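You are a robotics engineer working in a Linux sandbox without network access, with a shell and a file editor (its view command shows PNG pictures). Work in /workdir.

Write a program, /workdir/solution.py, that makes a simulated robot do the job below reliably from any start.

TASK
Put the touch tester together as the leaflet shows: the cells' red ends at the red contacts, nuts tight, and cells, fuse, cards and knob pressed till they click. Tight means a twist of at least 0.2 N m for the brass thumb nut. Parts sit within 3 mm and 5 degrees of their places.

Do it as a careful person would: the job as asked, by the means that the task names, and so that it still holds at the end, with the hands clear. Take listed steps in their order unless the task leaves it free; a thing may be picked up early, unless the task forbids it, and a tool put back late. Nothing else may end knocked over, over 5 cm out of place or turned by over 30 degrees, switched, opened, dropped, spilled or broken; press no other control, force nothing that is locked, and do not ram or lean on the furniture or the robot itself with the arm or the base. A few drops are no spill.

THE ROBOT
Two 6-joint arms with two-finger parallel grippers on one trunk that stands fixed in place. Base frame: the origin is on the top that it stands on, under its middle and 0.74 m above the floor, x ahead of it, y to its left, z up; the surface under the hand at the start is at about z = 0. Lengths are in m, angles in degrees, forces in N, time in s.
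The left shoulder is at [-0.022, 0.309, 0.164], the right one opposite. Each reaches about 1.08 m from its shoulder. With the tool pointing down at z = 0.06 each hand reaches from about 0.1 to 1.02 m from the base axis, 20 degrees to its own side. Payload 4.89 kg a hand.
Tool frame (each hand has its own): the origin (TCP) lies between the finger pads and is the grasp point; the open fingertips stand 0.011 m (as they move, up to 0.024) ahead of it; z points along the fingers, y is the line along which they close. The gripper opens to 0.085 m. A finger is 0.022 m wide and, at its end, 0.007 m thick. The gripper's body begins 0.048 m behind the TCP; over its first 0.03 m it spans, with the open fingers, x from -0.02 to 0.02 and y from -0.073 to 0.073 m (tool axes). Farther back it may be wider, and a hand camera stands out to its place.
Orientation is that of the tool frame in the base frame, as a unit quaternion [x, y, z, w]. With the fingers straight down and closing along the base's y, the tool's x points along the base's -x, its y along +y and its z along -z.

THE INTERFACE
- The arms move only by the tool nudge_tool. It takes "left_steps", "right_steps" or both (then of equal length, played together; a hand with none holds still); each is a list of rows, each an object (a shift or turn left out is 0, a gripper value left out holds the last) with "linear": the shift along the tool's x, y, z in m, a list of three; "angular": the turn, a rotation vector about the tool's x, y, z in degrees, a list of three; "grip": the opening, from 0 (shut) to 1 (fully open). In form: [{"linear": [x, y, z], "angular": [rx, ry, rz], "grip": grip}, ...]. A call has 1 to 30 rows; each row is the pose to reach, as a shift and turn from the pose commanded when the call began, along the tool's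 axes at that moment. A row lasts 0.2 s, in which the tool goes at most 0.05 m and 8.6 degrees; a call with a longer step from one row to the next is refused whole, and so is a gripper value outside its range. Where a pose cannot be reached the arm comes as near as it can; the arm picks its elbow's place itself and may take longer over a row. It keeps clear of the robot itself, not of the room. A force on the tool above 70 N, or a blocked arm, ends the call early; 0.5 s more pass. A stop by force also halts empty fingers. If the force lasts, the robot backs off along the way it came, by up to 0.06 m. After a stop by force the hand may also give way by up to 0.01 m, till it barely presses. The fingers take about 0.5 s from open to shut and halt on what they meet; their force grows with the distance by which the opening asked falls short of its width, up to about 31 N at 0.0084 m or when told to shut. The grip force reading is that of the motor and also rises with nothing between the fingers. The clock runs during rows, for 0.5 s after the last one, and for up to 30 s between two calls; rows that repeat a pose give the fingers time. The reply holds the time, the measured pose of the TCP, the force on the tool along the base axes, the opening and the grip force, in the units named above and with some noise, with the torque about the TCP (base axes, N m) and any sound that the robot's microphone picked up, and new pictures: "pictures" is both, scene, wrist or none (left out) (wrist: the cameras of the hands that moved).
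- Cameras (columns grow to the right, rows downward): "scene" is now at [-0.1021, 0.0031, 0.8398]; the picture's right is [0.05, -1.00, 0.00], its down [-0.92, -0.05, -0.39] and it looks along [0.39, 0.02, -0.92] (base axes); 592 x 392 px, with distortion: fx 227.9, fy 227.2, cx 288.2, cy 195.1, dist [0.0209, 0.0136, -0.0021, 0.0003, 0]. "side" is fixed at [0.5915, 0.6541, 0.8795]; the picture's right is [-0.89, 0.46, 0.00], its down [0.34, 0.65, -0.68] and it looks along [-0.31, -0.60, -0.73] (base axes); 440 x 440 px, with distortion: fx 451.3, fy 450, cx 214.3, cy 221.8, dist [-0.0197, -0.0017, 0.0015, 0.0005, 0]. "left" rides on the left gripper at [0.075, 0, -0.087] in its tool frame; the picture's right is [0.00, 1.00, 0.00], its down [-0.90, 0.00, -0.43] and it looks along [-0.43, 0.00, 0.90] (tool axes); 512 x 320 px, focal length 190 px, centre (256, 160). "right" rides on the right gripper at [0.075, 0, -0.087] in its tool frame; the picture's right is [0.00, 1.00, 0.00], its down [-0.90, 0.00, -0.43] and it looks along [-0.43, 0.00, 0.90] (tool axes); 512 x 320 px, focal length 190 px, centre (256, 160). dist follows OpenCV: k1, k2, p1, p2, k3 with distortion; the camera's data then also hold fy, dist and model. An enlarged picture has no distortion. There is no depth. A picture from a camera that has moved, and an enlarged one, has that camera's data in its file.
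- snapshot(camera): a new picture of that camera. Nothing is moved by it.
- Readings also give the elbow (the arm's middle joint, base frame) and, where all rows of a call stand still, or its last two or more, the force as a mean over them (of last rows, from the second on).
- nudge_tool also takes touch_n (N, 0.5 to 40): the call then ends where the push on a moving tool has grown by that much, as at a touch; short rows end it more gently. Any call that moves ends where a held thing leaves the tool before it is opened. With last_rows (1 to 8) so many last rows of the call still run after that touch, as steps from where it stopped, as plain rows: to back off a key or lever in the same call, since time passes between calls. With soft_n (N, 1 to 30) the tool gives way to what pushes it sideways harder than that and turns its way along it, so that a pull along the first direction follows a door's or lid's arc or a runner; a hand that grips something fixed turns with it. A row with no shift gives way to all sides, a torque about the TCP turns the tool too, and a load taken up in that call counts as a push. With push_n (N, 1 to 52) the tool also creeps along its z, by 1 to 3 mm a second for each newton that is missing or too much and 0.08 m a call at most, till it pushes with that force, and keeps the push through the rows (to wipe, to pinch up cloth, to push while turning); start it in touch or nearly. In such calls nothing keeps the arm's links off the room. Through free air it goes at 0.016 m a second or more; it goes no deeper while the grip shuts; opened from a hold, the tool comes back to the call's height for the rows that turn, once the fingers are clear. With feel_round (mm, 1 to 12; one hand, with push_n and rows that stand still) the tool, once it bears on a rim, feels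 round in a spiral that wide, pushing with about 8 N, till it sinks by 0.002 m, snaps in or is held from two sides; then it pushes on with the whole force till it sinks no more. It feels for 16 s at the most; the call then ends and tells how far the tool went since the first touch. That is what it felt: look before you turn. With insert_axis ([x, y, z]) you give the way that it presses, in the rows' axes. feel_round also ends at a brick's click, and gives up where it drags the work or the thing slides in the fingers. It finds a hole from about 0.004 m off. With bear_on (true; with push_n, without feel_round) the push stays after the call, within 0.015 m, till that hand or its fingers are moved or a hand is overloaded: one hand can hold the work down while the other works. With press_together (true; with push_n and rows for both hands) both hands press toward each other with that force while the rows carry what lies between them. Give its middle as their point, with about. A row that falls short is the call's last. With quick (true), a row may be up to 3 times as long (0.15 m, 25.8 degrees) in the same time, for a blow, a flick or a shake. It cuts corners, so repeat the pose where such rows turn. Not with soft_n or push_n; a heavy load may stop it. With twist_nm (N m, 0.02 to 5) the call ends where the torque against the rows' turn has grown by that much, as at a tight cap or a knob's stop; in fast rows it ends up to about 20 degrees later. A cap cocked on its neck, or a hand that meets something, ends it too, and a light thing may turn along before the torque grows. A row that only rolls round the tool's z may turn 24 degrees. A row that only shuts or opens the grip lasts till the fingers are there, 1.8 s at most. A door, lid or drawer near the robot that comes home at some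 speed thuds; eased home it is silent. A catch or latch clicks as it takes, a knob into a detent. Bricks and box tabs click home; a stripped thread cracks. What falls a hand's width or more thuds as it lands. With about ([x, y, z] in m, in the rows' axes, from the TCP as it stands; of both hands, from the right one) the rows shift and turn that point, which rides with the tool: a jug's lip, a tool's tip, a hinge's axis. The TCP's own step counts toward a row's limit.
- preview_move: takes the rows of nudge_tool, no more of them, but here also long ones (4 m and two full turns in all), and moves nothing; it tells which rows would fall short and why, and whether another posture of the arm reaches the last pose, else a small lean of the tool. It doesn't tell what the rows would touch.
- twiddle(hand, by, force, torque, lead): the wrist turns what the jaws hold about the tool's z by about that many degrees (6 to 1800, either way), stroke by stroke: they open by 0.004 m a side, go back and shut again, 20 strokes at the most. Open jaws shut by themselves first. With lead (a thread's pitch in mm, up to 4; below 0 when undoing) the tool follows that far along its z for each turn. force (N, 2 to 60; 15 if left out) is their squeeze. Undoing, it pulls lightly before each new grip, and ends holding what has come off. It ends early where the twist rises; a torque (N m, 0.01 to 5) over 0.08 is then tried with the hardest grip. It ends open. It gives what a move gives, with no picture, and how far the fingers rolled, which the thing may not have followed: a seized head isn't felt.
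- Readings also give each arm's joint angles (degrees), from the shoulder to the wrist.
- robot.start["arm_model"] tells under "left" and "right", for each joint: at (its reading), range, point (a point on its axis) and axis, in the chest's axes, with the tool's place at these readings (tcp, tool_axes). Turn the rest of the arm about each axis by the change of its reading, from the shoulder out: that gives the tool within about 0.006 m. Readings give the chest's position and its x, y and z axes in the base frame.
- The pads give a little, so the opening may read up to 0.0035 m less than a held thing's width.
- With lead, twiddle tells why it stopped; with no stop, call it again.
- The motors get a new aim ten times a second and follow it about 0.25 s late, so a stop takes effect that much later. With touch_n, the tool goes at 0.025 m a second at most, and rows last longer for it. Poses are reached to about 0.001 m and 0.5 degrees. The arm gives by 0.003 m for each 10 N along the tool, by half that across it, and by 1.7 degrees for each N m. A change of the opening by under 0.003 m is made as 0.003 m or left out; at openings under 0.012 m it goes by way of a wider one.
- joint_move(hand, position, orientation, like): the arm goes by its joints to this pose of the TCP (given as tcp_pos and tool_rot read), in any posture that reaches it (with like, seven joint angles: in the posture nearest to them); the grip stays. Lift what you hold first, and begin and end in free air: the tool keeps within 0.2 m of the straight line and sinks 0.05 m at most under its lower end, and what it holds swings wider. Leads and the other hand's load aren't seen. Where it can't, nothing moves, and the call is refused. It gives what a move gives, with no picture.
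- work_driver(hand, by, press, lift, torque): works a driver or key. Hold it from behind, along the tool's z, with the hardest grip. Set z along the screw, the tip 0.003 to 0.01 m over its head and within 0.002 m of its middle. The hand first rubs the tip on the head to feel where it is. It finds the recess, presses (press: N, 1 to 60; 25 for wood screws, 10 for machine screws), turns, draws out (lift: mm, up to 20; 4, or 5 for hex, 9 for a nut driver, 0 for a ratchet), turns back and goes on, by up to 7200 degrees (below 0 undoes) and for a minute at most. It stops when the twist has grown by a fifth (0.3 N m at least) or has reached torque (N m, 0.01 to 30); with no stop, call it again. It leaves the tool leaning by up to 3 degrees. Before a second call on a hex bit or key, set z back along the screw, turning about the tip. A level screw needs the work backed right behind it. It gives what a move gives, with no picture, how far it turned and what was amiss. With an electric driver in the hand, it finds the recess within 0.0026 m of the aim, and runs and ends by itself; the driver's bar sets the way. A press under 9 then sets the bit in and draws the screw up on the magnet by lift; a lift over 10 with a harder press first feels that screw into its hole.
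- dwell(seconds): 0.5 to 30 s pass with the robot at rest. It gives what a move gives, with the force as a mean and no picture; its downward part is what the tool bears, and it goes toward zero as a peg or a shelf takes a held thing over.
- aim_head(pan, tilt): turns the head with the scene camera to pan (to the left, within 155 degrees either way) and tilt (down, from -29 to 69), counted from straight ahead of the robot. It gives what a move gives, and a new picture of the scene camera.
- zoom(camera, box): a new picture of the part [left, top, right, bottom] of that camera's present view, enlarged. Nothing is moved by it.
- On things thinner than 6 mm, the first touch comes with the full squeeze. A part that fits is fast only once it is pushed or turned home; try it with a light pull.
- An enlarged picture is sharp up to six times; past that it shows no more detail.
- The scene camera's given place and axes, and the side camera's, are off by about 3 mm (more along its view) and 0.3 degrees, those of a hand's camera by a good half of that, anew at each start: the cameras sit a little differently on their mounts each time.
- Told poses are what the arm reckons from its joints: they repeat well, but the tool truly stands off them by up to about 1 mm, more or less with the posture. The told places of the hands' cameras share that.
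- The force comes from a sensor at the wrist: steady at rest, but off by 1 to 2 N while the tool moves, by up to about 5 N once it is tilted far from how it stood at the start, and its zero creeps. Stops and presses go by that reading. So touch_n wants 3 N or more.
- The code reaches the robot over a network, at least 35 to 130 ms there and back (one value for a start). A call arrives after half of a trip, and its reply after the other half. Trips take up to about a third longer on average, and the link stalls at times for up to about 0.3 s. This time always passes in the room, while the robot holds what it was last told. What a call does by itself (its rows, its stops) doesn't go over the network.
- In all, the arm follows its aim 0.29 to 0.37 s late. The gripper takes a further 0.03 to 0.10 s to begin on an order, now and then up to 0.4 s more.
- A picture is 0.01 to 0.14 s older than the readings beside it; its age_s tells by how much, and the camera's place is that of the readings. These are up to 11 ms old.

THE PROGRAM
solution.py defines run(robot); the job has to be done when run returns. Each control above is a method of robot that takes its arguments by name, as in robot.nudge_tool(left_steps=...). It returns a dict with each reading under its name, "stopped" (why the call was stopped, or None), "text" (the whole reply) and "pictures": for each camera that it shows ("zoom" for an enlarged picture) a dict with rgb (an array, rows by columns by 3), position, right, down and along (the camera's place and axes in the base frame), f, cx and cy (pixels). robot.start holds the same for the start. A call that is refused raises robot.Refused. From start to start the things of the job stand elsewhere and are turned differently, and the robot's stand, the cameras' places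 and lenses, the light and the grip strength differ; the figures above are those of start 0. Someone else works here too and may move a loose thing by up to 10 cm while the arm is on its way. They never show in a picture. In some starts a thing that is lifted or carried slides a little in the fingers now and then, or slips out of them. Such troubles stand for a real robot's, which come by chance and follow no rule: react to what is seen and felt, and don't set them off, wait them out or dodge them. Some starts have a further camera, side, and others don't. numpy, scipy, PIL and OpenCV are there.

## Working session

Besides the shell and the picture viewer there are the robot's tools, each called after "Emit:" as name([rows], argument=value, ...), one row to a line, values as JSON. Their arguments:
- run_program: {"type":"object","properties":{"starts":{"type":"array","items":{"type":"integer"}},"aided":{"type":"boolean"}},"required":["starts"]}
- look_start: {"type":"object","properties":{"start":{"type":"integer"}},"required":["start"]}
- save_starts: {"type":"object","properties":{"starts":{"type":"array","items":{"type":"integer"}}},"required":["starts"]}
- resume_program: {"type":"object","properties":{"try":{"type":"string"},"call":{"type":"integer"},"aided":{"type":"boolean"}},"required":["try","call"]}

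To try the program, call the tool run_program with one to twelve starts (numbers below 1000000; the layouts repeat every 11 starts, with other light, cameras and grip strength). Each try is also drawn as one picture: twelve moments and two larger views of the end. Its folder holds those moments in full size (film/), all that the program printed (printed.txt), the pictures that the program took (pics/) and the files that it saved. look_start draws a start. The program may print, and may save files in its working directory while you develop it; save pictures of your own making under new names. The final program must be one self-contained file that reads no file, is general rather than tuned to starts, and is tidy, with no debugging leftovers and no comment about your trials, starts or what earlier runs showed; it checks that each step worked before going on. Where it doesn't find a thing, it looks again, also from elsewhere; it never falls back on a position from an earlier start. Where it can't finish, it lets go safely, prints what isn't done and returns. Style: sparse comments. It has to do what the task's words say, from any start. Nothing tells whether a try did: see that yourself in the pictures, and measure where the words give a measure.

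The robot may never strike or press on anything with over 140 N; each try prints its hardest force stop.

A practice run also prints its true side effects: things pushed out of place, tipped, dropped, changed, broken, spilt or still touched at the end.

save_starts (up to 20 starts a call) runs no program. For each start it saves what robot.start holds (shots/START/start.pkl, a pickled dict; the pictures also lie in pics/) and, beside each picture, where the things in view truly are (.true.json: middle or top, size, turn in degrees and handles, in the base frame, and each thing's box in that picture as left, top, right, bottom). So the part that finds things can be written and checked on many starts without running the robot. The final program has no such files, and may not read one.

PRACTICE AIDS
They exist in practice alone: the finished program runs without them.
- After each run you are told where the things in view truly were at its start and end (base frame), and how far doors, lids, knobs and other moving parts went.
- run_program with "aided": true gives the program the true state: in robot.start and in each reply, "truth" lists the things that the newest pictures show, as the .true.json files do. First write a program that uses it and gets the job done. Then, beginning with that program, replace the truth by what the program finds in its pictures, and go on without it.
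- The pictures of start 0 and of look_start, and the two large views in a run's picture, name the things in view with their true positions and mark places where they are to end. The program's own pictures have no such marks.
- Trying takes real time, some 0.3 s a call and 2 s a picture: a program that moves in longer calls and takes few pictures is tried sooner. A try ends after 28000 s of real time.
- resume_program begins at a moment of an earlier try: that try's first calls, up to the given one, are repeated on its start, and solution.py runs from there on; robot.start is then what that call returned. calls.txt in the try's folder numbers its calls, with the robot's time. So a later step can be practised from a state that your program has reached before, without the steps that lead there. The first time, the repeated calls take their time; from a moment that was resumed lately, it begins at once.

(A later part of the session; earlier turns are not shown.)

```bash
cd /workdir && cat src/d_sight.py
```

```text
# ---------------------------------------------------------------- finding things by colour

HUES = {MAT: (172, 202, 0.17, 0.43), RED: (335, 371, 0.4, 1.1), ORANGE: (11, 35, 0.4, 1.1), YELLOW: (35, 68, 0.33, 1.1),
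        GREEN: (95, 160, 0.27, 1.1), BLUE: (210, 245, 0.46, 1.1), PURPLE: (250, 305, 0.3, 1.1)}
MAT_RGB = np.array([75.0, 101.0, 105.0])


def mat_colour(views):
    """How a camera shows the mat, which sets its white balance."""
    pixels = np.vstack([view.rgb[::4, ::4].reshape(-1, 3) for view in views]).astype(np.float32)
    h, s, v = cv2.cvtColor(pixels[None], cv2.COLOR_RGB2HSV)[0].T
    teal = (h > 150) & (h < 210) & (s > 0.14) & (s < 0.45) & (v > 0.6 * np.median(v))
    return np.median(pixels[teal], axis=0) if teal.sum() > 500 else MAT_RGB


def paint(view, mat):
    """Sorts the pixels into colour classes."""
    rgb = cv2.GaussianBlur((view.rgb * MAT_RGB / mat).astype(np.float32), (0, 0), 0.8)
    h, s, v = cv2.split(cv2.cvtColor(rgb, cv2.COLOR_RGB2HSV))
    labels = np.full(h.shape, GREY, np.uint16)
    for colour, (h0, h1, s0, s1) in HUES.items():
        labels[((h - h0) % 360 < h1 - h0) & (s > s0) & (s < s1) & (v > 26)] = colour
    share = (labels == MAT).astype(np.float32)
    lit, cover = (cv2.GaussianBlur(cv2.resize(a, (64, 40), interpolation=cv2.INTER_AREA), (0, 0), 4)
                  for a in (share * v, share))
    light = cv2.resize((lit + 0.002 * MAT_RGB[2]) / (cover + 0.002), tuple(view.size))
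    labels[(s < 0.17) & (v > 1.13 * light)] = WHITE
    labels[(view.rgb[..., :2].min(2) > 240) & (view.rgb[..., 2] < 232)] = YELLOW  # glare on brass
    view.colours = labels
    blank(view)


def blank(view):
    """Labels the pixels by their colours, but for those that show the robot or a screen."""
    pixels = np.stack(np.meshgrid(np.arange(4, view.size[0], 8), np.arange(4, view.size[1], 8)), -1)
    hidden = view.blocked(view.on_level(pixels.reshape(-1, 2), 0.01)).reshape(pixels.shape[:2])
    view.labels = view.colours * cv2.resize((~hidden).astype(np.uint8), tuple(view.size), interpolation=cv2.INTER_NEAREST)


def labels_at(view, points):
    pixels = view.project(points)
    x, y = np.moveaxis(np.clip(pixels, 0, view.size - 1).astype(int), -1, 0)
    return view.labels[y, x] * view.inside(pixels)


def steepness(view, point):
    return max(0.0, unit(view.eye - point)[2])


def agreement(views, kind, poses):
    """How well the colours in the pictures agree with a kind of thing at each of the poses."""
    points = np.einsum("nij,kj->nki", poses[:, :3, :3], kind.probes) + poses[:, None, :3, 3]
    hits, seen = np.full(points.shape[:2], 0.01), np.full(points.shape[:2], 0.025)
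    for view in views:
        labels, weight = labels_at(view, points), steepness(view, points.mean((0, 1))) ** 4
        hits += weight * (labels & kind.looks(view, poses) > 0)
        seen += weight * (labels > 0)
    return (hits / seen) @ kind.weights


def shows(views, kind, T):
    """False if a picture shows other colours where the thing should be."""
    own = kind.colours & MAT == 0
    for view in views:
        labels = labels_at(view, apply(T, kind.probes[own]))
        if kind.weights[own] @ ((labels & kind.looks(view, T[None])[0, own] > 0) - 0.45 * (labels > 0)) < -0.03:
            return False
    return True


def at_rest(kind, T):
    """Takes out of a pose the turns that a round thing does not show, and the noise if it lies flat on the mat."""
    middle, R = apply(T, kind.shape.middle), T[:3, :3]
    if kind.axis is not None and abs(R[2] @ kind.axis) < 0.95:
        side = R.T @ unit(np.cross(EZ, R @ kind.axis))
        R = R @ frame(kind.axis, side) @ frame(kind.axis, EY).T
    k = np.argmax(np.abs(R[2]))
    level = rot(np.degrees(np.cross(R[:, k] * np.sign(R[2, k]), EZ))) @ R
    height = -((kind.shape.points - kind.shape.middle) @ level[2]).min()
    on_mat = abs(middle[2] - height) < 2.2 * MM
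    if on_mat and math.acos(min(1, abs(R[2, k]))) < (3.6 if kind.axis is EZ else 1.8) * MM / kind.reach:
        R, middle[2] = level, height
    return pose(middle - R @ kind.shape.middle, R)


def facing(views, point, reach, most=6):
    """The pictures that show the surroundings of a point best."""
    spots = point + np.vstack([ring(0, 0, r * reach, 0, 6) for r in (0.1, 0.5, 0.9)])
    worth = [np.mean(labels_at(view, spots) > 0) * steepness(view, point) ** 3 for view in views]
    return [views[k] for k in np.argsort(worth)[::-1][:most] if worth[k] > 0.12 * max(worth) > 0]


def sites(views, kind, known, floor):
    """Places where one of the kind's telling patches shows that is not part of a known thing,
    each with its sights: (eye, ray, possible middles)."""
    found = []
    for view, (colours, middles, area) in itertools.product(views, kind.patches):
        _, patch, stats, centres = cv2.connectedComponentsWithStats((view.colours & colours > 0).astype(np.uint8))
        for thing in known:
            own = thing.kind.colours
            pixels = view.project(apply(thing.T, thing.kind.probes[(own & colours > 0) & (own & (own - 1) == 0)]))
            x, y = pixels[view.inside(pixels, 1)].astype(int).T
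            stats[patch[y, x], 4] = 0
        hidden = np.bincount(patch[view.labels == 0], minlength=len(stats))
        stats[hidden > 0.4 * stats[:, 4], 4] = 0
        stats, pixels = stats[1:], centres[1:] + 0.5
        points = view.on_level(pixels, floor + apply(kind.rests[0], middles[0])[2])
        areas = stats[:, 4] * ((points - view.eye) @ view.T[:3, 2] / view.f / MM) ** 2
        whole = view.inside(stats[:, :2], 1) & view.inside(stats[:, :2] + stats[:, 2:4], 1)
        for k in np.flatnonzero((areas > area[0]) & (areas < area[1]) & (stats[:, 4] > 5)):
            worth = steepness(view, points[k]) - 0.3 * (not whole[k])
            found.append((worth, points[k], (view.eye, view.rays(pixels[k]), middles)))
    groups = []
    for worth, point, sight in sorted(found, key=lambda f: -f[0]):
        group = next((g for p, g in groups if np.linalg.norm(p - point) < 0.014), None)
        if group is not None:
            group.append(sight)
        elif worth > 0.35:
            groups.append((point, [sight]))
    return groups


def guesses(kind, rest, sights, floor):
    """Poses, for one way of lying, that put a telling patch where it is seen."""
    turned = np.array([flat((0, 0, 0), yaw) @ rest for yaw in kind.yaws])
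    poses = []
    for eye, ray, middles in sights:
        for middle, lift in itertools.product(middles, floor + kind.lifts):
            point = eye + ray * (apply(rest, middle)[2] + lift - eye[2]) / ray[2]
            poses.append(turned.copy())
            poses[-1][:, :3, 3] = point - turned[:, :3, :3] @ middle
    return np.concatenate(poses)


def jiggle(views, kind, T, spread):
    """Tries small shifts and turns for a better agreement of colours."""
    chance = np.random.default_rng(0)
    middle = apply(T, kind.shape.middle)
    for scale in (1.0, 0.5):
        steps = chance.normal(0, scale * spread, (120, 3)) * (1, 1, 1 / max(kind.reach, 0.02))
        steps[0] = 0
        poses = np.array([flat(middle + (x, y, 0), math.degrees(a)) @ shifted(T, -middle) for x, y, a in steps])
        marks = agreement(views, kind, poses)
        best = poses[marks >= marks.max() - 0.012]
        T = blend(best) if gap(best[0], best[-1])[1] < 15 else best[0]
    return T


def silhouette(view, colours):
    """The picture reduced to its filled patches of some colours."""
    patches = cv2.findContours((view.labels & colours > 0).astype(np.uint8), cv2.RETR_EXTERNAL, cv2.CHAIN_APPROX_NONE)[0]
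    filled = cv2.drawContours(np.zeros(view.rgb.shape, np.uint8), patches, -1, (5, 5, 5), -1)
    plain = copy.copy(view)
    plain.tone = cv2.GaussianBlur(filled.astype(np.float32), (0, 0), 1.0)
    return plain


def refine(views, kind, T, slack, doubt, axes=None, shape=None):
    """Fits a pose that may be off by `doubt`, both directly and by way of the thing's silhouette."""
    if not views:
        return T, 0.0
    pixel = np.mean([np.linalg.norm(view.eye - apply(T, kind.shape.middle)) / view.f for view in views])
    shape = shape or (kind.standing if T[2, 2] > 0.9 else kind.shape)
    fits = [fit(views, shape, T, slack, np.clip(doubt / pixel, 2.5, 10), axes)]
    if kind.core:
        colours, core = kind.core
        rough = fit([silhouette(view, colours) for view in views], core, T, slack, max(2 * doubt / pixel, 3), axes)[0]
        fits += [fit(views, shape, rough @ flat(EZ * 0, a), slack, np.clip(0.6 * MM / pixel, 2, 5), axes) for a in kind.phases]
    return max(fits, key=lambda f: f[1])


def sighting(views, kind, T):
    """The mark and the fitted pose of a thing that is thought to lie at a pose."""
    near = facing(views, apply(T, kind.shape.middle), kind.reach, 3)
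    T, score = refine(near, kind, T, kind.slack, 1.5 * MM + 0.02 * kind.reach)
    sunken = apply(T, kind.hull)[:, 2].min() < -3 * MM - 0.02 * kind.reach
    return score * agreement(views, kind, T[None])[0] ** 2 * (0.7 if sunken else 1), T


def locate(views, kind, known, allowed, count=3, floor=0.0):
    """Sightings of a kind of thing at places that `allowed` accepts, on or a little above `floor`; the best first."""
    options = []
    for point, sights in sites(views, kind, known, floor):
        shown = facing(views, point, 1.5 * kind.reach, 4) if allowed(point) else []
        best = []
        for rest in kind.rests if shown else ():
            poses = guesses(kind, rest, sights[:2], floor)
            marks = agreement(shown, kind, poses)
            for _ in range(kind.tries):
                k = np.argmax(marks)
                best.append((marks[k], poses[k]))
                marks[np.einsum("nij,ij->n", poses[:, :3, :3], poses[k, :3, :3]) > 2.6] = 0
        if best and max(mark for mark, _ in best) > 0.55:
            options.append((max(mark for mark, _ in best), best, shown))
    sightings = []
    for top, best, shown in sorted(options, key=lambda o: -o[0])[:count]:
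        fits = [sighting(shown, kind, jiggle(shown, kind, T, 1.0 * MM + 0.03 * kind.reach))
                for mark, T in best if mark > top - 0.2]
        sightings.append(max(fits, key=lambda f: f[0]))
    distinct = []
    for mark, T in sorted(sightings, key=lambda s: -s[0]):
        middle = apply(T, kind.shape.middle)
        if all(np.linalg.norm(middle - apply(U, kind.shape.middle)) > 0.014 for _, U in distinct):
            distinct.append((mark, T))
    return distinct


# ---------------------------------------------------------------- the room

class Thing:
    """A part at a pose. `doubts` counts the vain tries to grip it; `leeway` is how far the pads may then overlap a rest."""

    def __init__(self, kind, T):
        self.kind, self.T = kind, T
        self.seat, self.clicked, self.doubts, self.leeway = None, False, 0, 1.0

    def bounds(self, spare):
        return self.middle + np.vstack([np.eye(3), -np.eye(3)]) * (0.75 * self.kind.reach + spare)

    @property
    def middle(self):
        return apply(self.T, self.kind.shape.middle)

    def distance(self, points):
        gaps = np.linalg.norm(points - self.middle, axis=1) - self.kind.reach
        near = gaps < 0.08
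        if near.any():
            gaps[near] = np.maximum(gaps[near], self.kind.shape.distance(apply(inv(self.T), points[near])))
        return gaps


class Room:
    """The bench as far as it is known: walls, cartons, leaflet, parts, and the low rests that are not mat."""
    CELL, CORNER, COUNT = 0.003, np.array([-0.15, -0.9]), (300, 600)
    RESTS, TABLE = "rests", "table"

    def __init__(self):
        self.things, self.feet = [], []
        self.wall, self.cartons, self.leaflet = -0.69, 0.47, None
        self.mat, self.footprints = np.zeros(self.COUNT, bool), {}
        self.bare = np.zeros(self.COUNT, np.float32)
        self.spots = np.pad(np.stack(np.indices(self.COUNT), -1) * self.CELL + self.CORNER, ((0, 0), (0, 0), (0, 1)))

    def read(self, chart, points):
        cells = np.rint((np.asarray(points)[..., :2] - self.CORNER) / self.CELL).astype(int)
        return chart[tuple(np.moveaxis(np.clip(cells, 0, np.array(self.COUNT) - 1), -1, 0))]

    def distance(self, points, skip=()):
        x, y, z = points.T
        gaps = [y - self.wall, self.cartons + 0.2 - x, np.maximum(self.cartons - 0.008 - x, z - 0.108)]
        gaps += [np.maximum(np.hypot(x - a, y - b) - COLLAR, np.abs(z - 0.057) - 0.022) for a, b, _ in self.feet]
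        if self.TABLE not in skip:
            gaps.append(z)
        if self.leaflet is None:
            gaps.append(np.maximum(0.38 - x, z - 0.27))
        else:
            gaps.append(LEAFLET.distance(apply(inv(self.leaflet), points)) - 0.002)
        if self.RESTS not in skip:
            gaps.append(self.from_rests(points))
        low, high = points.min(0) - 0.05, points.max(0) + 0.05
        near = [t for t in self.things if np.all(np.abs(t.middle - np.clip(t.middle, low, high)) < t.kind.reach)]
        return np.min(gaps + [thing.distance(points) for thing in near if thing not in skip], axis=0)

    def from_rests(self, points):
        return np.maximum(self.read(self.bare, points), points[:, 2] - 0.017)

    def chart(self, views):
        """Notes where the pictures show the mat."""
        for view in views:
            steep = view.eye[2] > 0.5 * np.linalg.norm(self.spots - view.eye, axis=-1)
            seen = np.zeros(self.COUNT, np.uint8)
            seen[steep] = labels_at(view, self.spots[steep]) == MAT
            self.mat |= cv2.morphologyEx(seen, cv2.MORPH_OPEN, np.ones((2, 2))) > 0
        self.bare = self.measure(np.any([self.mat, *self.footprints.values()], axis=0))

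    def under(self, thing, spare):
        corners = (apply(thing.T, thing.kind.shape.points)[:, :2] - self.CORNER) / self.CELL
        under = np.zeros(self.COUNT, np.uint8)
        cv2.fillConvexPoly(under, cv2.convexHull(np.rint(corners[:, ::-1]).astype(np.int32)), 1)
        return cv2.dilate(under, np.ones((2 * spare + 1,) * 2)) > 0

    def add(self, thing, views=()):
        """Takes note of a thing; what hides the mat under it is no rest to beware of."""
        if thing not in self.things:
            self.things.append(thing)
        self.footprints[thing] = self.under(thing, 1 if views else 2)
        self.chart(views)

    def remove(self, thing, lifted=False):
        self.things.remove(thing)
        footprint = self.footprints.pop(thing, False)
        if lifted and apply(thing.T, thing.kind.hull)[:, 2].min() < 1 * MM and np.abs(thing.T[2, :3]).max() > 0.9999:
            self.mat |= footprint
        self.chart([])

    def measure(self, free):
        """Signed distances from what is not free, specks aside."""
        solid = cv2.morphologyEx((~free).astype(np.uint8), cv2.MORPH_OPEN, np.ones((5, 5)))
        inside, outside = (cv2.distanceTransform(a, cv2.DIST_L2, 5) for a in (solid, 1 - solid))
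        return (outside - inside) * self.CELL

    def vacant(self, thing):
        """A chart of how much room there is to lay a thing down."""
        free = self.mat & ~np.any([self.under(other, 2) for other in self.things if other is not thing], axis=0)
        return self.measure(free)

    def outline(self):
        """Finds the side wall, the leaflet and the row of cartons from the edges of the mat."""
        xs, ys = self.spots[:, 0, 0], self.spots[0, :, 1]
        share = self.mat[(xs > 0.15) & (xs < 0.45)].mean(0)
        self.wall = min(-0.69, ys[np.argmax(share > 0.45)] - 0.21)
        along = np.linspace(-200, 200, 11)
        inner = np.vstack([grid(along, (-90, -70, -30), [0]), grid((-204, 204), (-85, -70, -55), [0])]) * MM
        outer = np.vstack([grid(along, [-103], [0]), grid((-217, 217), (-95, -85, -75), [0])]) * MM
        middles = grid(np.arange(0.45, 0.68, 0.005), np.arange(-0.35, 0.35, 0.005), [0])
        best = 0.0
        for yaw in np.arange(-120, -60, 1.5):
            hidden, shown = (self.read(self.mat, middles[:, None] + apply(flat((0, 0, 0), yaw), points)).mean(1)
                             for points in (inner, outer))
            marks = shown * (1 - hidden)
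            if marks.max() > max(best, 0.55):
                best, self.leaflet = marks.max(), flat(middles[marks >= marks.max() - 0.01].mean(0), yaw)
        if self.leaflet is not None:
            beside = (np.abs(ys - self.leaflet[1, 3]) > 0.25) & (share > 0.45)
            share = self.mat[:, beside].mean(1)
            self.cartons = xs[np.argmax((xs > 0.44) & (share < 0.72))] - 0.003

    def backdrop(self):
        """Screens for the printed things at the back, whose pictures must not be taken for parts."""
        if self.leaflet is None:
            return []
        return [(CARTONS, pose(EX * self.cartons)), (LEAFLET_SCREEN, self.leaflet)]

    def from_backdrop(self, point):
        leaflet = 1.0 if self.leaflet is None else LEAFLET.distance(apply(inv(self.leaflet), [point * (1, 1, 0)]))[0]
        return min(self.cartons - point[0], leaflet - 0.01)

    def open(self, point):
        """Whether a loose part could lie at a point."""
        return self.from_backdrop(point) > 0 and self.read(self.bare, point) > -0.11

    def credible(self, sightings):
        """The poses of the sightings that are good enough, with less trust in those right by the backdrop."""
        marked = [(mark * (1 if self.from_backdrop(T[:3, 3]) > 0.025 else 0.5), T) for mark, T in sightings if mark > 0.15]
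        return [T for _, T in sorted(marked, key=lambda m: -m[0])]
```

```bash
cd /workdir && cat src/e_job.py src/f_plan.py
```

```text
# ---------------------------------------------------------------- keeping track of the parts

NUMBERS = {"cell": 2, "nut": 2}
SURVEY = ((65, 0.37), (28, 0.37), (-12, 0.35), (-52, 0.32))
SEARCH = ((92, 0.33), (72, 0.45), (46, 0.33), (8, 0.3), (-32, 0.3), (-75, 0.28))


class Bench:
    """Both arms and what they have seen."""

    def __init__(self, robot):
        self.room = Room()
        self.arms = [Arm(robot, name, self.room) for name in ("left", "right")]
        self.arms[0].other, self.arms[1].other = self.arms[::-1]
        self.refuted, self.last_seen, self.tried = [], {}, collections.Counter()

    def park(self, arm):
        return gap(arm.aim, arm.home)[0] < 0.01 or arm.go(arm.home)

    def use(self, arm):
        """Gets the other arm out of the way."""
        self.park(arm.other)
        return arm

    def prepare(self):
        for arm in self.arms:
            arm.line(shifted(arm.aim, EZ * max(0.01, 0.36 - arm.aim[2, 3])), 0.04)
        for arm in sorted(self.arms, key=lambda a: abs(a.T[1, 3])):
            self.park(arm)
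        for arm in self.arms:
            arm.calibrate()
            arm.fingers(85)

    def sweep(self, arm, stops, height=0.33):
        """Overviews from stops (bearing, radius) round the arm's foot."""
        views = []
        for bearing, radius in stops:
            out, side = (rot(EZ * (bearing + a)) @ EX * arm.chain.flip for a in (0, 90 if bearing < 0 else -90))
            spot = pose(arm.chain.base * (1, 1, 0) + out * radius + EZ * height, frame(-EZ, side))
            if self.use(arm).free(spot[None], 0.02)[0] and arm.go(spot):
                views.append(arm.overview())
        if arm.mat is None and views:
            arm.mat = mat_colour(views)
            for view in views:
                paint(view, arm.mat)
        return views

    def survey(self):
        left, right = self.arms
        views = self.sweep(left, SURVEY[::-1]) + self.sweep(right, SURVEY[:3])
        self.room.chart(views)
        self.room.outline()
        views += self.sweep(right, SURVEY[3:])
        self.room.chart(views[-1:])
        for view in views:
            view.screens += self.room.backdrop()
            blank(view)
        for kind in KINDS.values():
            for T in self.room.credible(locate(views, kind, self.room.things, self.room.open, 5))[:NUMBERS.get(kind.name, 1)]:
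                self.room.add(Thing(kind, at_rest(kind, T)))

    def behold(self, arm, points, *subjects):
        """A picture of some points, with all but its subjects that may hide them as screens."""
        view = arm.look(points, 1.1)
        view.screens += [(t.kind.shape, t.T) for t in self.room.things
                         if t not in subjects and math.dist(t.middle, points.mean(0)) < t.kind.reach + 0.15]
        if arm.load:
            view.screens.append((arm.load[0].kind.shape, view.tool @ arm.load[1]))
        return view

    def close_views(self, arm, point, distance, shoot):
        """Two pictures of a place from different sides, as far as the arm gets there."""
        views = []
        self.use(arm)
        for _ in range(2):
            if any(arm.go(spot) for spot in itertools.islice(arm.viewpoints(point, distance, [v.eye for v in views]), 5)):
                views.append(shoot())
        return views

    def inspect(self, thing, arm):
        """Finds a thing's pose from close by; False if it is not seen where it was."""
        kind = thing.kind
        views = self.close_views(arm, thing.middle, 0.15 + 0.8 * kind.reach, lambda: self.behold(arm, thing.bounds(0.014), thing))
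        if not views:
            return False
        floor = max(0.0, apply(thing.T, kind.hull)[:, 2].min() - 0.007)
        found = locate(views, kind, self.others(thing), lambda p: math.dist(p[:2], thing.middle[:2]) < kind.reach + 0.02, 2, floor)
        mark, T = max(found + [sighting(views, kind, thing.T)], key=lambda s: s[0])
        if mark < 0.22 or not shows(views, kind, T):
            return False
        thing.T = at_rest(kind, T)
        self.room.add(thing, views)
        return True

    def others(self, thing):
        return [t for t in self.room.things if t is not thing]

    def nearer(self, point):
        """The arms with empty hands, the one nearer to a point first."""
        return sorted((arm for arm in self.arms if not arm.load), key=lambda arm: math.dist(arm.chain.base, point))

    def searches(self, near):
        """Sets of pictures that look ever farther for a thing last seen near a point."""
        for arm in self.nearer(near)[:1] if near is not None else ():
            yield self.close_views(arm, near * (1, 1, 0), 0.28, arm.overview)
        for stops, height in ((SURVEY, 0.33), (SEARCH, 0.27)):
            yield [view for arm in self.arms if not arm.load for view in self.sweep(arm, stops, height)]

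    def search(self, kind, near, known):
        """Looks for a thing that is missing, and returns its rough pose."""
        def possible(point):
            return self.room.open(point) and sum(name == kind.name and math.dist(p[:2], point[:2]) < 0.015
                                                 for name, p in self.refuted) < 2

        def aboard(point):
            return possible(point) and any(t.kind.name == "chassis" and t.distance(point[None] * (1, 1, 0))[0] < 0.03 for t in known)

        for views in self.searches(near):
            self.room.chart(views)
            for T in self.room.credible(locate(views, kind, known, possible, 5) + locate(views, kind, known, aboard, 3, 0.025)):
                return at_rest(kind, T)
        raise Impasse(f"the {kind.name} cannot be found")

    def lose(self, thing):
        self.room.remove(thing)
        self.last_seen[thing.kind.name] = thing.middle

    def find(self, name):
        """A loose thing of a kind with its exact pose; one that has gone astray comes first."""
        kind = KINDS[name]
        for _ in range(5):
            loose = [t for t in self.room.things if t.kind is kind and t.seat is None]
            if name in self.last_seen or not loose:
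                thing = Thing(kind, self.search(kind, self.last_seen.pop(name, None), self.room.things))
                thing.doubts = -2
                self.room.add(thing)
            else:
                thing = min(loose, key=lambda t: t.doubts)
            if any(self.inspect(thing, arm) for arm in self.nearer(thing.middle)):
                return thing
            self.refuted.append((name, thing.middle))
            self.lose(thing)
        raise Setback(f"the {name} cannot be made out")


# ---------------------------------------------------------------- grips and seats

RISE = 0.05
STAGING = 45
TILTS = (0, 10, -10, 20, -20, 30, -30, 38, -38, 45, 52, 60)
PAD = np.array([p for p in grid([0, *np.arange(-11, 11.1, 0.5)], [0], np.arange(0, -37.5, -0.5))
                if math.hypot(max(abs(p[0]) - 6.5, 0), max(p[2] + 4.5, 0)) < 4.6])


class Grip:
    """The tool's pose in a part's frame. The pads close along `closing` round `centre`, reach `depth` past it
    along `inward`, and are tilted about the closing line; a positive tilt has the camera on the upper side."""

    def __init__(self, closing, inward, centre, depth, width, cost, tilt):
        level = frame(inward, np.cross(closing, inward))
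        pad = PAD @ rot(EY * tilt).T
        pad[:, 2] += depth - pad[:, 2].max()
        section = pad[np.abs(pad[:, 2]) < 0.6, 0]
        pad[:, 0] -= (section.min() + section.max()) / 2
        R = level @ rot(EY * tilt)
        self.T = at(*(centre + level @ pad[0] - R[:, 2] * tip(width)), R)
        self.centre, self.width, self.cost = centre * MM, width, cost + max(0.1 * tilt, -0.4 * tilt)


def grips(*specs, tilts=TILTS):
    return [Grip(closing * k, inward, np.array(centre, float), depth, width, cost, tilt)
            for closing, inwards, centre, depth, width, cost in specs
            for inward in inwards for k in (1, -1) for tilt in tilts]


def turns(axis, degrees):
    return np.array([pose(R=rot(axis * a)) for a in degrees])


class Fitting:
    """How a kind of part is held and put in; lengths are given in millimetres.

    turns: leave it as it is. lying: how it is laid down. giving, taking: grips for passing it from hand to hand.
    hover, entry, inside: heights above its seat at which it is clear of the tester, meets its mouth, and is surely in.
    asides: shifts of the hand that show the seat. top: where it is pressed. push: the force that leads it in."""

    def __init__(self, grips, turns, lying, hover, entry, inside, top=None, giving=(), taking=(),
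                 asides=((-30, 32), (-30, -32)), push=10.0):
        self.grips, self.turns, self.lying, self.giving, self.taking = grips, turns, lying, giving, taking
        self.hover, self.entry, self.inside, self.top = hover * MM, entry * MM, inside * MM, top and top * MM
        self.asides, self.push = asides, push


FITTINGS = {
    "board": Fitting(grips((EY, [-EZ], (6, 0, 8), 4.5, 38.1, 0), (EY, [-EZ], (-22, 0, 8), 4.5, 38.1, 25),
                           (EX, [-EZ], (6, 0, 8), 3.5, 9.1, 15)),
                     turns(EZ, [0]), at(), 52, 7, 2, asides=((0, 25), (0, -25))),
    "cell": Fitting(grips((EY, [-EZ], (0, 0, 0), 6, 18, 0), (EY, [-EZ], (0, 0, 0), 3.5, 18, 10),
                          (EY, [-EZ], (16, 0, 0), 5, 18, 20), (EY, [-EZ], (-16, 0, 0), 5, 18, 20),
                          (EX, [-EZ], (0, 0, 0), 5, 65, 30)),
                    turns(EX, (0, 15, -15, 30, -30)), at(z=9), 55, 15, 7.5, top=9),
    "fuse": Fitting(grips((EY, [EX, -EX], (0, 0, 13.7), 2, 19, 0), (EY, [-EZ, EZ], (0, 0, 13.7), 4, 19, 0),
                          (EX, [-EZ, EZ], (0, 0, 13.7), 2, 4.6, 0), (EX, [EY, -EY], (0, 0, 14.5), 3, 4.6, 5),
                          (EZ, [EX, -EX], (0, 0, 9.9), 2.2, 19.85, 15)),
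                    turns(EZ, (0, 180)), at(z=2.3, R=SIDEWAYS), 57, 8, 6.5, top=19.85, push=14,
                    giving=grips((EY, [EX, -EX], (0, 0, 2), 2.1, 19, 0), tilts=[0])
                    + grips((EY, [EZ], (0, 0, 10), 3, 19, 0), (EY, [EZ], (0, 0, 2), 2.2, 15, 20)),
                    taking=grips((EX, [-EZ], (0, 0, 17), 2.6, 4.6, 0), tilts=[0])),
    "cover": Fitting(grips((EY, [-EZ], (0, -30, 22.5), 17, 11.6, 0), (EX, [-EZ], (0, -30, 18), 12.5, 64, 40)),
                     turns(EZ, [0]), at(), 34, 16, 2, asides=((0, 100), (0, -100), (-110, 0))),
    "nut": Fitting(grips((EY, [-EZ], (0, 0, 9.5), 5.5, 25.4, 0)), turns(EZ, range(0, 360, 15)), at(), 30, 12.5, 8.5,
                   giving=grips((EY, [EZ], (0, 0, 7.5), 2.5, 25.4, 0)),
                   taking=grips((EX, [-EZ], (0, 0, 10.5), 3, 25.4, 0), tilts=[0])),
    "card": Fitting(grips((EX, [-EZ], (0, 0, 34), 6, 8.1, 0), (EX, [EY, -EY, EZ], (0, 0, 35), 4, 8.1, 20),
                          (EY, [-EZ, EZ], (0, 0, 34), 6, 30, 20), (EY, [EX, -EX], (0, 0, 34), 3, 30, 20)),
                    turns(EZ, (0, 180)), at(z=4.05, R=SIDEWAYS), 55, 19, 6.5, top=42, push=14,
                    giving=grips((EY, [EX, -EX], (0, 0, 22), 3, 30, 0), tilts=[0]),
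                    taking=grips((EX, [-EZ], (0, 0, 38), 3, 8.1, 0), tilts=[0])),
    "knob": Fitting(grips((EY, [-EZ], (0, 0, 9), 5, 21.7, 0)), turns(EZ, range(0, 360, 20)), at(), 35, 11, 9, top=16, push=14,
                    giving=grips((EY, [EZ], (0, 0, 4), 2.7, 21.7, 0)),
                    taking=grips((EX, [-EZ], (0, 0, 12), 3, 21.7, 0), tilts=[0]))}


def fitting(thing):
    return FITTINGS[thing.kind.name.split()[-1]]


def pad_points(width):
    """Points on the fingers' ends, in the tool frame."""
    rim = [(x, 0) for x in (0, 3.3, 6.5)] + [(8.2, 0.35), (9.7, 1.3), (10.65, 2.8)] + [(11, z) for z in range(5, 36, 5)]
    points = [(x, y, z) for x, z in rim for y in (0, 3.3, 6.6)]
    points += [(x, y, z) for x in (0, 3.5, 7) for y, z in ((11.55, 6.4), (13.55, 11.4), (13.55, 18), (13.55, 25))]
    points = np.array(points) * (1, 1, -1) + (0, width / 2, tip(width))
    return np.vstack([points * (i, j, 1) for i in (-1, 1) for j in (-1, 1)]) * MM


class Reach:
    """A way down to a part's pose with a grip: the tool's pose there, the opening, how awkward it is,
    and how far the pads overlap what may be a rest."""

    def __init__(self, cost, T, opening, part, sunk):
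        self.cost, self.T, self.opening, self.part, self.sunk = cost, T, opening, part, sunk


def lean(T):
    return np.degrees(np.arccos(np.clip(-T[..., 2, 2], -1, 1)))


def reach(arm, thing, grip, places, rise, aboard=False):
    """The best way in which an arm can hold a thing by a grip at one of some poses, and go `rise` straight up."""
    places = np.array(places)
    tools = places @ grip.T
    columns = np.repeat(tools[:, None], 5, axis=1)
    columns[:, :, 2, 3] += (0, 0.005, 0.012, 0.025, rise)
    joints = arm.chain.solve(columns).reshape(-1, 5, 6)
    spare = np.minimum(joints - LOWEST, HIGHEST - joints).min((1, 2))
    costs = lean(tools) * (1 if aboard else 0.4) + 60 * np.abs(tools[:, 2, 1]) + 0.03 * np.abs(joints[:, 0, 5])
    costs += 1.2 * np.maximum(0, 10 - spare) + 80 * max(0.0, math.dist(tools[0, :2, 3], arm.chain.base[:2]) - 0.62)
    good = (spare > 2) & (lean(tools) < 66) & (np.abs(tools[:, 2, 1]) < 0.55)
    best = None
    for k, play in itertools.product(np.argsort(np.where(good, costs, 1e9))[:good.sum()], (7, 4, 2.5)):
        cost, opening = costs[k] + 3 * (7 - play), min(grip.width + 2 * play, 85)
        if best and cost > best.cost - 1:
            continue
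        pads = np.vstack([apply(T, pad_points(opening)) for T in columns[k, :3]] + [apply(tools[k], pad_points(grip.width))])
        if pads[:, 2].min() < -0.5 * MM or (own := arm.own_gaps(joints[k], opening, None, arm.other.at_home).min()) < 0:
            continue
        links = arm.room_gaps(joints[k], opening, skip=(thing, Room.RESTS), pads=False).min()
        tight = min(arm.room.distance(pads, (thing, Room.RESTS, Room.TABLE)).min(), links - 1 * MM)
        if tight > 0.7 * MM and Thing(thing.kind, places[k]).distance(pads[:len(pads) // 4]).min() > 0.5 * MM:
            sunk = 0.0 if aboard else max(0.0, -arm.room.from_rests(pads).min())
            cost += 12 * np.maximum(0, 1 - np.array([tight / 0.004, own / 0.015, links / 0.012])).sum()
            cost += 20 * (sunk > 0) + 6 * sunk / MM + 150 * (sunk > thing.leeway)
            if not best or cost < best.cost:
                best = Reach(cost, tools[k], opening, places[k], sunk)
    return best


class Plan:
    """One arm takes a thing and puts it at its seat, lays it down elsewhere, or passes it on at `meeting`."""

    def __init__(self, arm, grip, take, put=None, staging=False, meeting=None, cost=0.0):
        self.arm, self.grip, self.take, self.put, self.staging, self.meeting = arm, grip, take, put, staging, meeting
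        self.cost = cost + grip.cost + take.cost + (put.cost if put else 0)


class Planner:
    """Ways to get a thing to a seat; `tried` counts the vain tries by arm and by arm and grip."""

    def __init__(self, arms, thing, seat, tried):
        self.arms, self.room, self.thing, self.how = arms, arms[0].room, thing, fitting(thing)
        self.seat, self.tried, self.puts = seat, tried, {}

    def put(self, arm, grip):
        if (arm, grip) not in self.puts:
            places = shifted(self.seat, EZ * self.how.inside / 2) @ self.how.turns
            places = places[lean(places @ grip.T) < 32]
            self.puts[arm, grip] = len(places) and reach(arm, self.thing, grip, places, self.how.hover, True)
        return self.puts[arm, grip]

    def take(self, arm, grip, T):
        way = reach(arm, self.thing, grip, T @ self.how.turns, RISE)
        if way and T is self.thing.T:
            way.cost += 12 * self.tried[arm, grip] + 20 * self.tried[arm]
        return way

    def direct(self, T):
        plans = []
        for grip, arm in itertools.product(sorted(self.how.grips, key=lambda g: g.cost), self.arms):
            if grip.cost + lean(self.seat @ self.how.turns @ grip.T).min() < min([p.cost for p in plans], default=1e9) + 5:
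                take = self.put(arm, grip) and self.take(arm, grip, T)
                if take:
                    plans.append(Plan(arm, grip, take, self.put(arm, grip)))
        return plans

    def passed(self, T):
        plans = []
        for arm, grip in itertools.product(self.arms, self.how.giving):
            take = self.take(arm, grip, T)
            for second in self.how.taking if take else ():
                put = self.put(arm.other, second)
                if put and apart(grip, second):
                    plans.append(Plan(arm, grip, take, put, meeting=second, cost=20))
        return plans

    def spots(self, lying):
        """Poses in which the thing could lie clear of everything, the handiest first."""
        thing = self.thing
        lying = shifted(lying, -apply(lying, thing.kind.shape.middle) * (1, 1, 0))
        corners = apply(lying, thing.kind.shape.points)
        footprint = grid(*[np.linspace(corners[:, k].min(), corners[:, k].max(), 7) for k in (0, 1)], [0.01])
        poses = np.array([flat(p, yaw) for p in grid(np.arange(0.03, 0.43, 0.03), np.arange(-0.45, 0.5, 0.03), [0])
                          for yaw in range(0, 360, 30)])
        points = np.einsum("nij,kj->nki", poses[:, :3, :3], footprint) + poses[:, None, :3, 3]
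        clear = self.room.read(self.room.vacant(thing), points).min(1)
        radii = np.array([np.linalg.norm((poses[:, :3, 3] - arm.chain.base)[:, :2], axis=1) for arm in self.arms])
        costs = np.maximum(0, 0.33 - radii.min(0)) + np.maximum(0, poses[:, 0, 3] - 0.35) - np.minimum(clear, 0.06)
        costs += 0.05 * np.linalg.norm(poses[:, :3, 3] - thing.middle, axis=1) + 0.02 * np.random.default_rng(0).random(len(costs))
        return poses[np.argsort(np.where(clear > 0.008, costs, 9))[:min(40, np.sum(clear > 0.008))]] @ lying

    def staged(self, T, limit):
        takes = [(take.cost + grip.cost, arm, grip, take) for arm in self.arms for grip in self.how.grips
                 if (take := self.take(arm, grip, T))]
        plans = []
        for spot in self.spots(self.how.lying) if takes else ():
            for cost, arm, grip, take in sorted(takes, key=lambda t: t[0])[:12]:
                put = cost + STAGING < limit and self.take(arm, grip, shifted(spot, EZ * 0.3 * MM))
                onward = put and min(self.direct(spot) + self.passed(spot), key=lambda p: p.cost, default=None)
                if onward:
                    plans.append(Plan(arm, grip, take, put, staging=True, cost=STAGING + onward.cost))
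                if put:
                    break
            if len(plans) > 3:
                break
        return plans

    def berths(self, arm, grip):
        """Ways to lay down a thing that is held by a grip."""
        for lying in [self.how.lying, *[pose(R=T[:3, :3]) for T in self.thing.kind.rests]]:
            lying = shifted(lying, -EZ * apply(lying, self.thing.kind.hull)[:, 2].min())
            yield from filter(None, (self.take(arm, grip, spot) for spot in self.spots(lying)))

    def plans(self):
        T = self.thing.T
        plans = self.direct(T)
        if min([p.cost for p in plans], default=1e9) > STAGING:
            plans += self.passed(T)
        limit = min([p.cost for p in plans], default=1e9)
        if limit > STAGING + 30:
            plans += self.staged(T, limit - 15)
        return sorted(plans, key=lambda p: p.cost)


def apart(first, second):
    """Whether two hands can hold a thing at once."""
    between_tools = inv(first.T) @ second.T
    (a, ra), (b, rb) = gripper_balls(first.width + 8), gripper_balls(second.width + 8)
    gaps = np.linalg.norm(a[:, None] - apply(between_tools, b), axis=-1) - ra[:, None] - rb
    pads = finger_shape(first.width).distance(apply(between_tools, pad_points(second.width)))
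    return pads.min() > 1.2 * MM and min(gaps[14:].min(), gaps[:, 14:].min()) > 3 * MM


def meetings(giver, held, grip):
    """Tool poses of both hands at which the giver's load can be taken over with a grip, the best first."""
    taker = giver.other
    toward = heading(giver.chain.base - taker.chain.base)
    axes = [frame(rot(EZ * (toward + swing)) @ rot(EY * -tilt) @ -EZ, EX) @ rot(EZ * roll)
            for tilt in (20, 45, 70, 95) for swing in (-30, 0, 30) for roll in range(0, 360, 30)]
    spots = grid((0.22, 0.29, 0.36), np.arange(-0.2, 0.21, 0.1), (0.14, 0.2, 0.27))
    takers = np.array([pose(p, R) for p in spots for R in axes])
    givers = takers @ inv(grip.T) @ inv(held)
    paths = [np.stack([T, T @ at(z=-55)], 1) for T in (givers, takers)]
    joints = [arm.chain.solve(path).reshape(-1, 2, 6) for arm, path in zip((giver, taker), paths)]
    spare = np.min([np.minimum(q - LOWEST, HIGHEST - q).min((1, 2)) for q in joints], axis=0)
    costs = np.maximum(lean(givers), lean(takers)) + 2 * np.maximum(0, 20 - spare) + 200 * takers[:, 2, 3]
    costs += 20 * (giver.room.read(giver.room.bare, takers[:, :3, 3]) < 0.03)
    for k in np.argsort(np.where(spare > 4, costs, 1e9))[:min(300, np.sum(spare > 4))]:
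        hands = list(zip((giver, taker), (q[k] for q in joints), (giver.width + 8, grip.width + 8)))
        bodies = [arm.body(q[:1], width) for arm, q, width in hands]
        if all(arm.own_gaps(q, width, None, body, True).min() > 0.004 and arm.room_gaps(q, width).min() > 0.02
               for (arm, q, width), body in zip(hands, bodies[::-1])):
            yield givers[k], takers[k]
```

```bash
cd /workdir && cat src/g_work.py
```

```text
# ---------------------------------------------------------------- handling the parts

SLIDES = ((0, 0, 0), (4, 0, 0), (-4, 0, 0), (0, 5, 0), (0, 0, 9), (0, 0, -9))


class Hands(Bench):
    """Takes, carries and lets go."""

    def sharpen(self, arm, thing):
        """A last look before a grip, from the posture that will take the thing."""
        view = self.behold(arm, thing.bounds(0.008), thing)
        if not shows([view], thing.kind, thing.T):
            raise Setback(f"the {thing.kind.name} is no longer where it was")
        T, score = refine([view], thing.kind, thing.T, (3, 3, 0.1, 0.5, 0.5, 1.5), 1.8 * MM)
        if score > 0.25 and gap(T, thing.T)[0] < 4 * MM:
            thing.T = at_rest(thing.kind, T)

    def close_on(self, arm, thing, grip):
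        arm.fingers(0)
        if not holds(arm, grip.width):
            arm.fingers(min(grip.width + 14, 85))
            raise Setback(f"the {thing.kind.name} did not come between the pads")
        self.room.remove(thing, lifted=True)
        arm.load, arm.grasp = (thing, squared(inv(arm.T) @ thing.T, grip)), grip

    def take(self, arm, thing, grip, way):
        turn = inv(thing.T) @ way.part
        self.use(arm).fingers(way.opening)
        self.tried[arm, grip] += 1
        if not arm.go(shifted(way.T, EZ * RISE), [way.T]):
            self.tried[arm] += 1
            raise Setback(f"there is no way to the {thing.kind.name}")
        self.sharpen(arm, thing)
        thing.T = thing.T @ turn
        goal = thing.T @ grip.T
        try:
            arm.line(arm.sink(goal, (0.042, 0.034)), 0.004, hold=1, touch_n=6)
            if arm.T[2, 3] - goal[2, 3] > 2.5 * MM:
                thing.doubts += 1
                thing.leeway = max(0.0, way.sunk - 1 * MM)
                raise Setback(f"the fingers met something beside the {thing.kind.name}")
            self.close_on(arm, thing, grip)
        finally:
            self.lift(arm)
        still_held(arm)

    def lift(self, arm):
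        """Goes straight up, or first a little aside where the load would catch on something."""
        start, options = arm.aim.copy(), [EZ * 0]
        if arm.load:
            options += [rot(EZ * a) @ EX * r for r in (0.008, 0.016, 0.028, 0.045) for a in range(0, 360, 30)]
        paths = [[shifted(start, EZ * z + k * aside) for z, k in ((0.012, 0), (0.018, 1), (RISE, 1), (0.09, 1))]
                 for aside in options]

        def room(path):
            poses = np.vstack([straight(a, b, 0.008) for a, b in zip(path, path[1:])])
            if arm.load is None or not within_limits(arm.chain.solve(poses)).all():
                return -1.0
            points = arm.balls(poses, arm.width, arm.load)[0][:, -len(arm.load[0].kind.hull):]
            return min(0.005, self.room.distance(points.reshape(-1, 3), (Room.RESTS, Room.TABLE)).min())

        path = paths[0] if room(paths[0]) > 0.002 else max(paths, key=room)
        arm.play([T for a, b in zip([start] + path, path[:3]) for T in straight(a, b, 0.008)[1:]])

    def gauge(self, arm):
        """Looks how the load really sits between the pads, where it may have slid."""
        thing, held = still_held(arm)
        thing.T, kind = arm.T @ held, thing.kind
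        view = arm.look(np.vstack([apply(thing.T, kind.hull) + (0, 0, z) for z in (0.004, -0.008)]), 1.2)
        pivot = pose(apply(held, arm.grasp.centre))
        slack = (4, 0.3, 4, 0.5, 6, 5 if len(kind.phases) > 1 else 0.5)
        fits = []
        for x, z, turn in SLIDES:
            start = view.tool @ pivot @ at(x, 0, z, rot(EY * turn)) @ inv(pivot) @ held
            T, score = refine([view], kind, start, slack, 1.5 * MM, view.tool[:3, :3], kind.shape)
            fits.append((score * agreement([view], kind, T[None])[0] ** 0.3 - 0.03 * bool(fits), T))
        score, T = max(fits, key=lambda f: f[0])
        # One picture tells little about a shift along its line of sight, unless the thing has plainly slid.
        centre = apply(T, arm.grasp.centre)
        ray, slide = unit(centre - view.eye), centre - apply(view.tool @ held, arm.grasp.centre)
        trust = np.clip(np.linalg.norm(np.cross(slide, ray)) / (2.5 * MM), 0.25, 1)
        arm.load = (thing, inv(view.tool) @ shifted(T, -(1 - trust) * (slide @ ray) * ray))
        return score

    def pass_on(self, giver, grip):
        """The other hand takes the load over."""
        taker, (thing, held) = giver.other, giver.load
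        opening = grip.width + 9
        taker.fingers(opening)
        for hold, meet in itertools.islice(meetings(giver, held, grip), 8):
            if self.use(giver).go(hold) and taker.go(meet @ at(z=-55), [meet]):
                break
        else:
            raise Setback("the hands cannot meet")
        self.gauge(giver)
        thing.T, views = giver.T @ giver.load[1], []
        for side in (-28, 28):
            spot = meet @ at(0, side, -50)
            if taker.free(spot[None])[0]:
                taker.line(spot, hold=1)
                views.append(taker.look(thing.bounds(0.006), 1.1))
                views[-1].screens.append((finger_shape(giver.width), giver.T))
        T, score = refine(views, thing.kind, thing.T, (2, 2, 2, 1, 1, 1), 2 * MM, shape=thing.kind.shape)
        if score > 0.25 and gap(T, thing.T)[0] < 4 * MM:
            thing.T = T
        goal = pose((thing.T @ grip.T)[:3, 3], meet[:3, :3])
        taker.line(goal @ at(z=-22))
        taker.line(goal, 0.004, hold=1, touch_n=4)
        taker.fingers(0)
        if not holds(taker, grip.width):
            taker.fingers(opening)
            taker.line(meet @ at(z=-55))
            raise Setback(f"the {thing.kind.name} was missed in passing it on")
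        taker.load, taker.grasp, giver.load = (thing, squared(inv(taker.T) @ thing.T, grip)), grip, None
        giver.fingers(giver.width + 9)
        giver.line(giver.aim @ at(z=-55))
        self.use(taker)

    def let_go(self, arm, opening):
        thing, held = arm.load
        thing.T = arm.T @ held
        arm.fingers(opening)
        arm.load = None
        self.room.things.append(thing)

    def lay_down(self, arm, ways):
        """Puts the load on the mat by the first of some ways that is open."""
        thing = arm.load[0]
        self.use(arm)
        way = next((w for w in itertools.islice(ways, 6) if arm.go(shifted(w.T, EZ * RISE), [w.T])), None)
        if way is None:
            raise Setback(f"there is nowhere to lay the {thing.kind.name} down")
        self.gauge(arm)
        goal = shifted(way.T, -EZ * apply(way.T @ arm.load[1], thing.kind.hull)[:, 2].min())
        arm.line(shifted(goal, EZ * 0.022), 0.008)
        arm.line(shifted(goal, -EZ * min(0.003, max(0.0, apply(goal, pad_points(arm.width))[:, 2].min()))), 0.0015, touch_n=4)
        still_held(arm)
        self.let_go(arm, way.opening)
        self.lift(arm)


def holds(arm, width):
    return width - min(4.0, 0.6 * width) < arm.width < width + 2


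def still_held(arm):
    if not holds(arm, arm.grasp.width):
        raise Setback(f"the {arm.load[0].kind.name} slipped out of the fingers")
    return arm.load


def squared(held, grip):
    """Where a thing's pose in the tool frame ends up once the pads have centred it."""
    closing = held[:3, :3] @ grip.T[:3, 1]
    centre = apply(held, grip.centre)
    R = rot(np.degrees(np.cross(closing, EY))) @ held[:3, :3]
    return pose(centre * (1, 0, 1) - R @ grip.centre, R)
```

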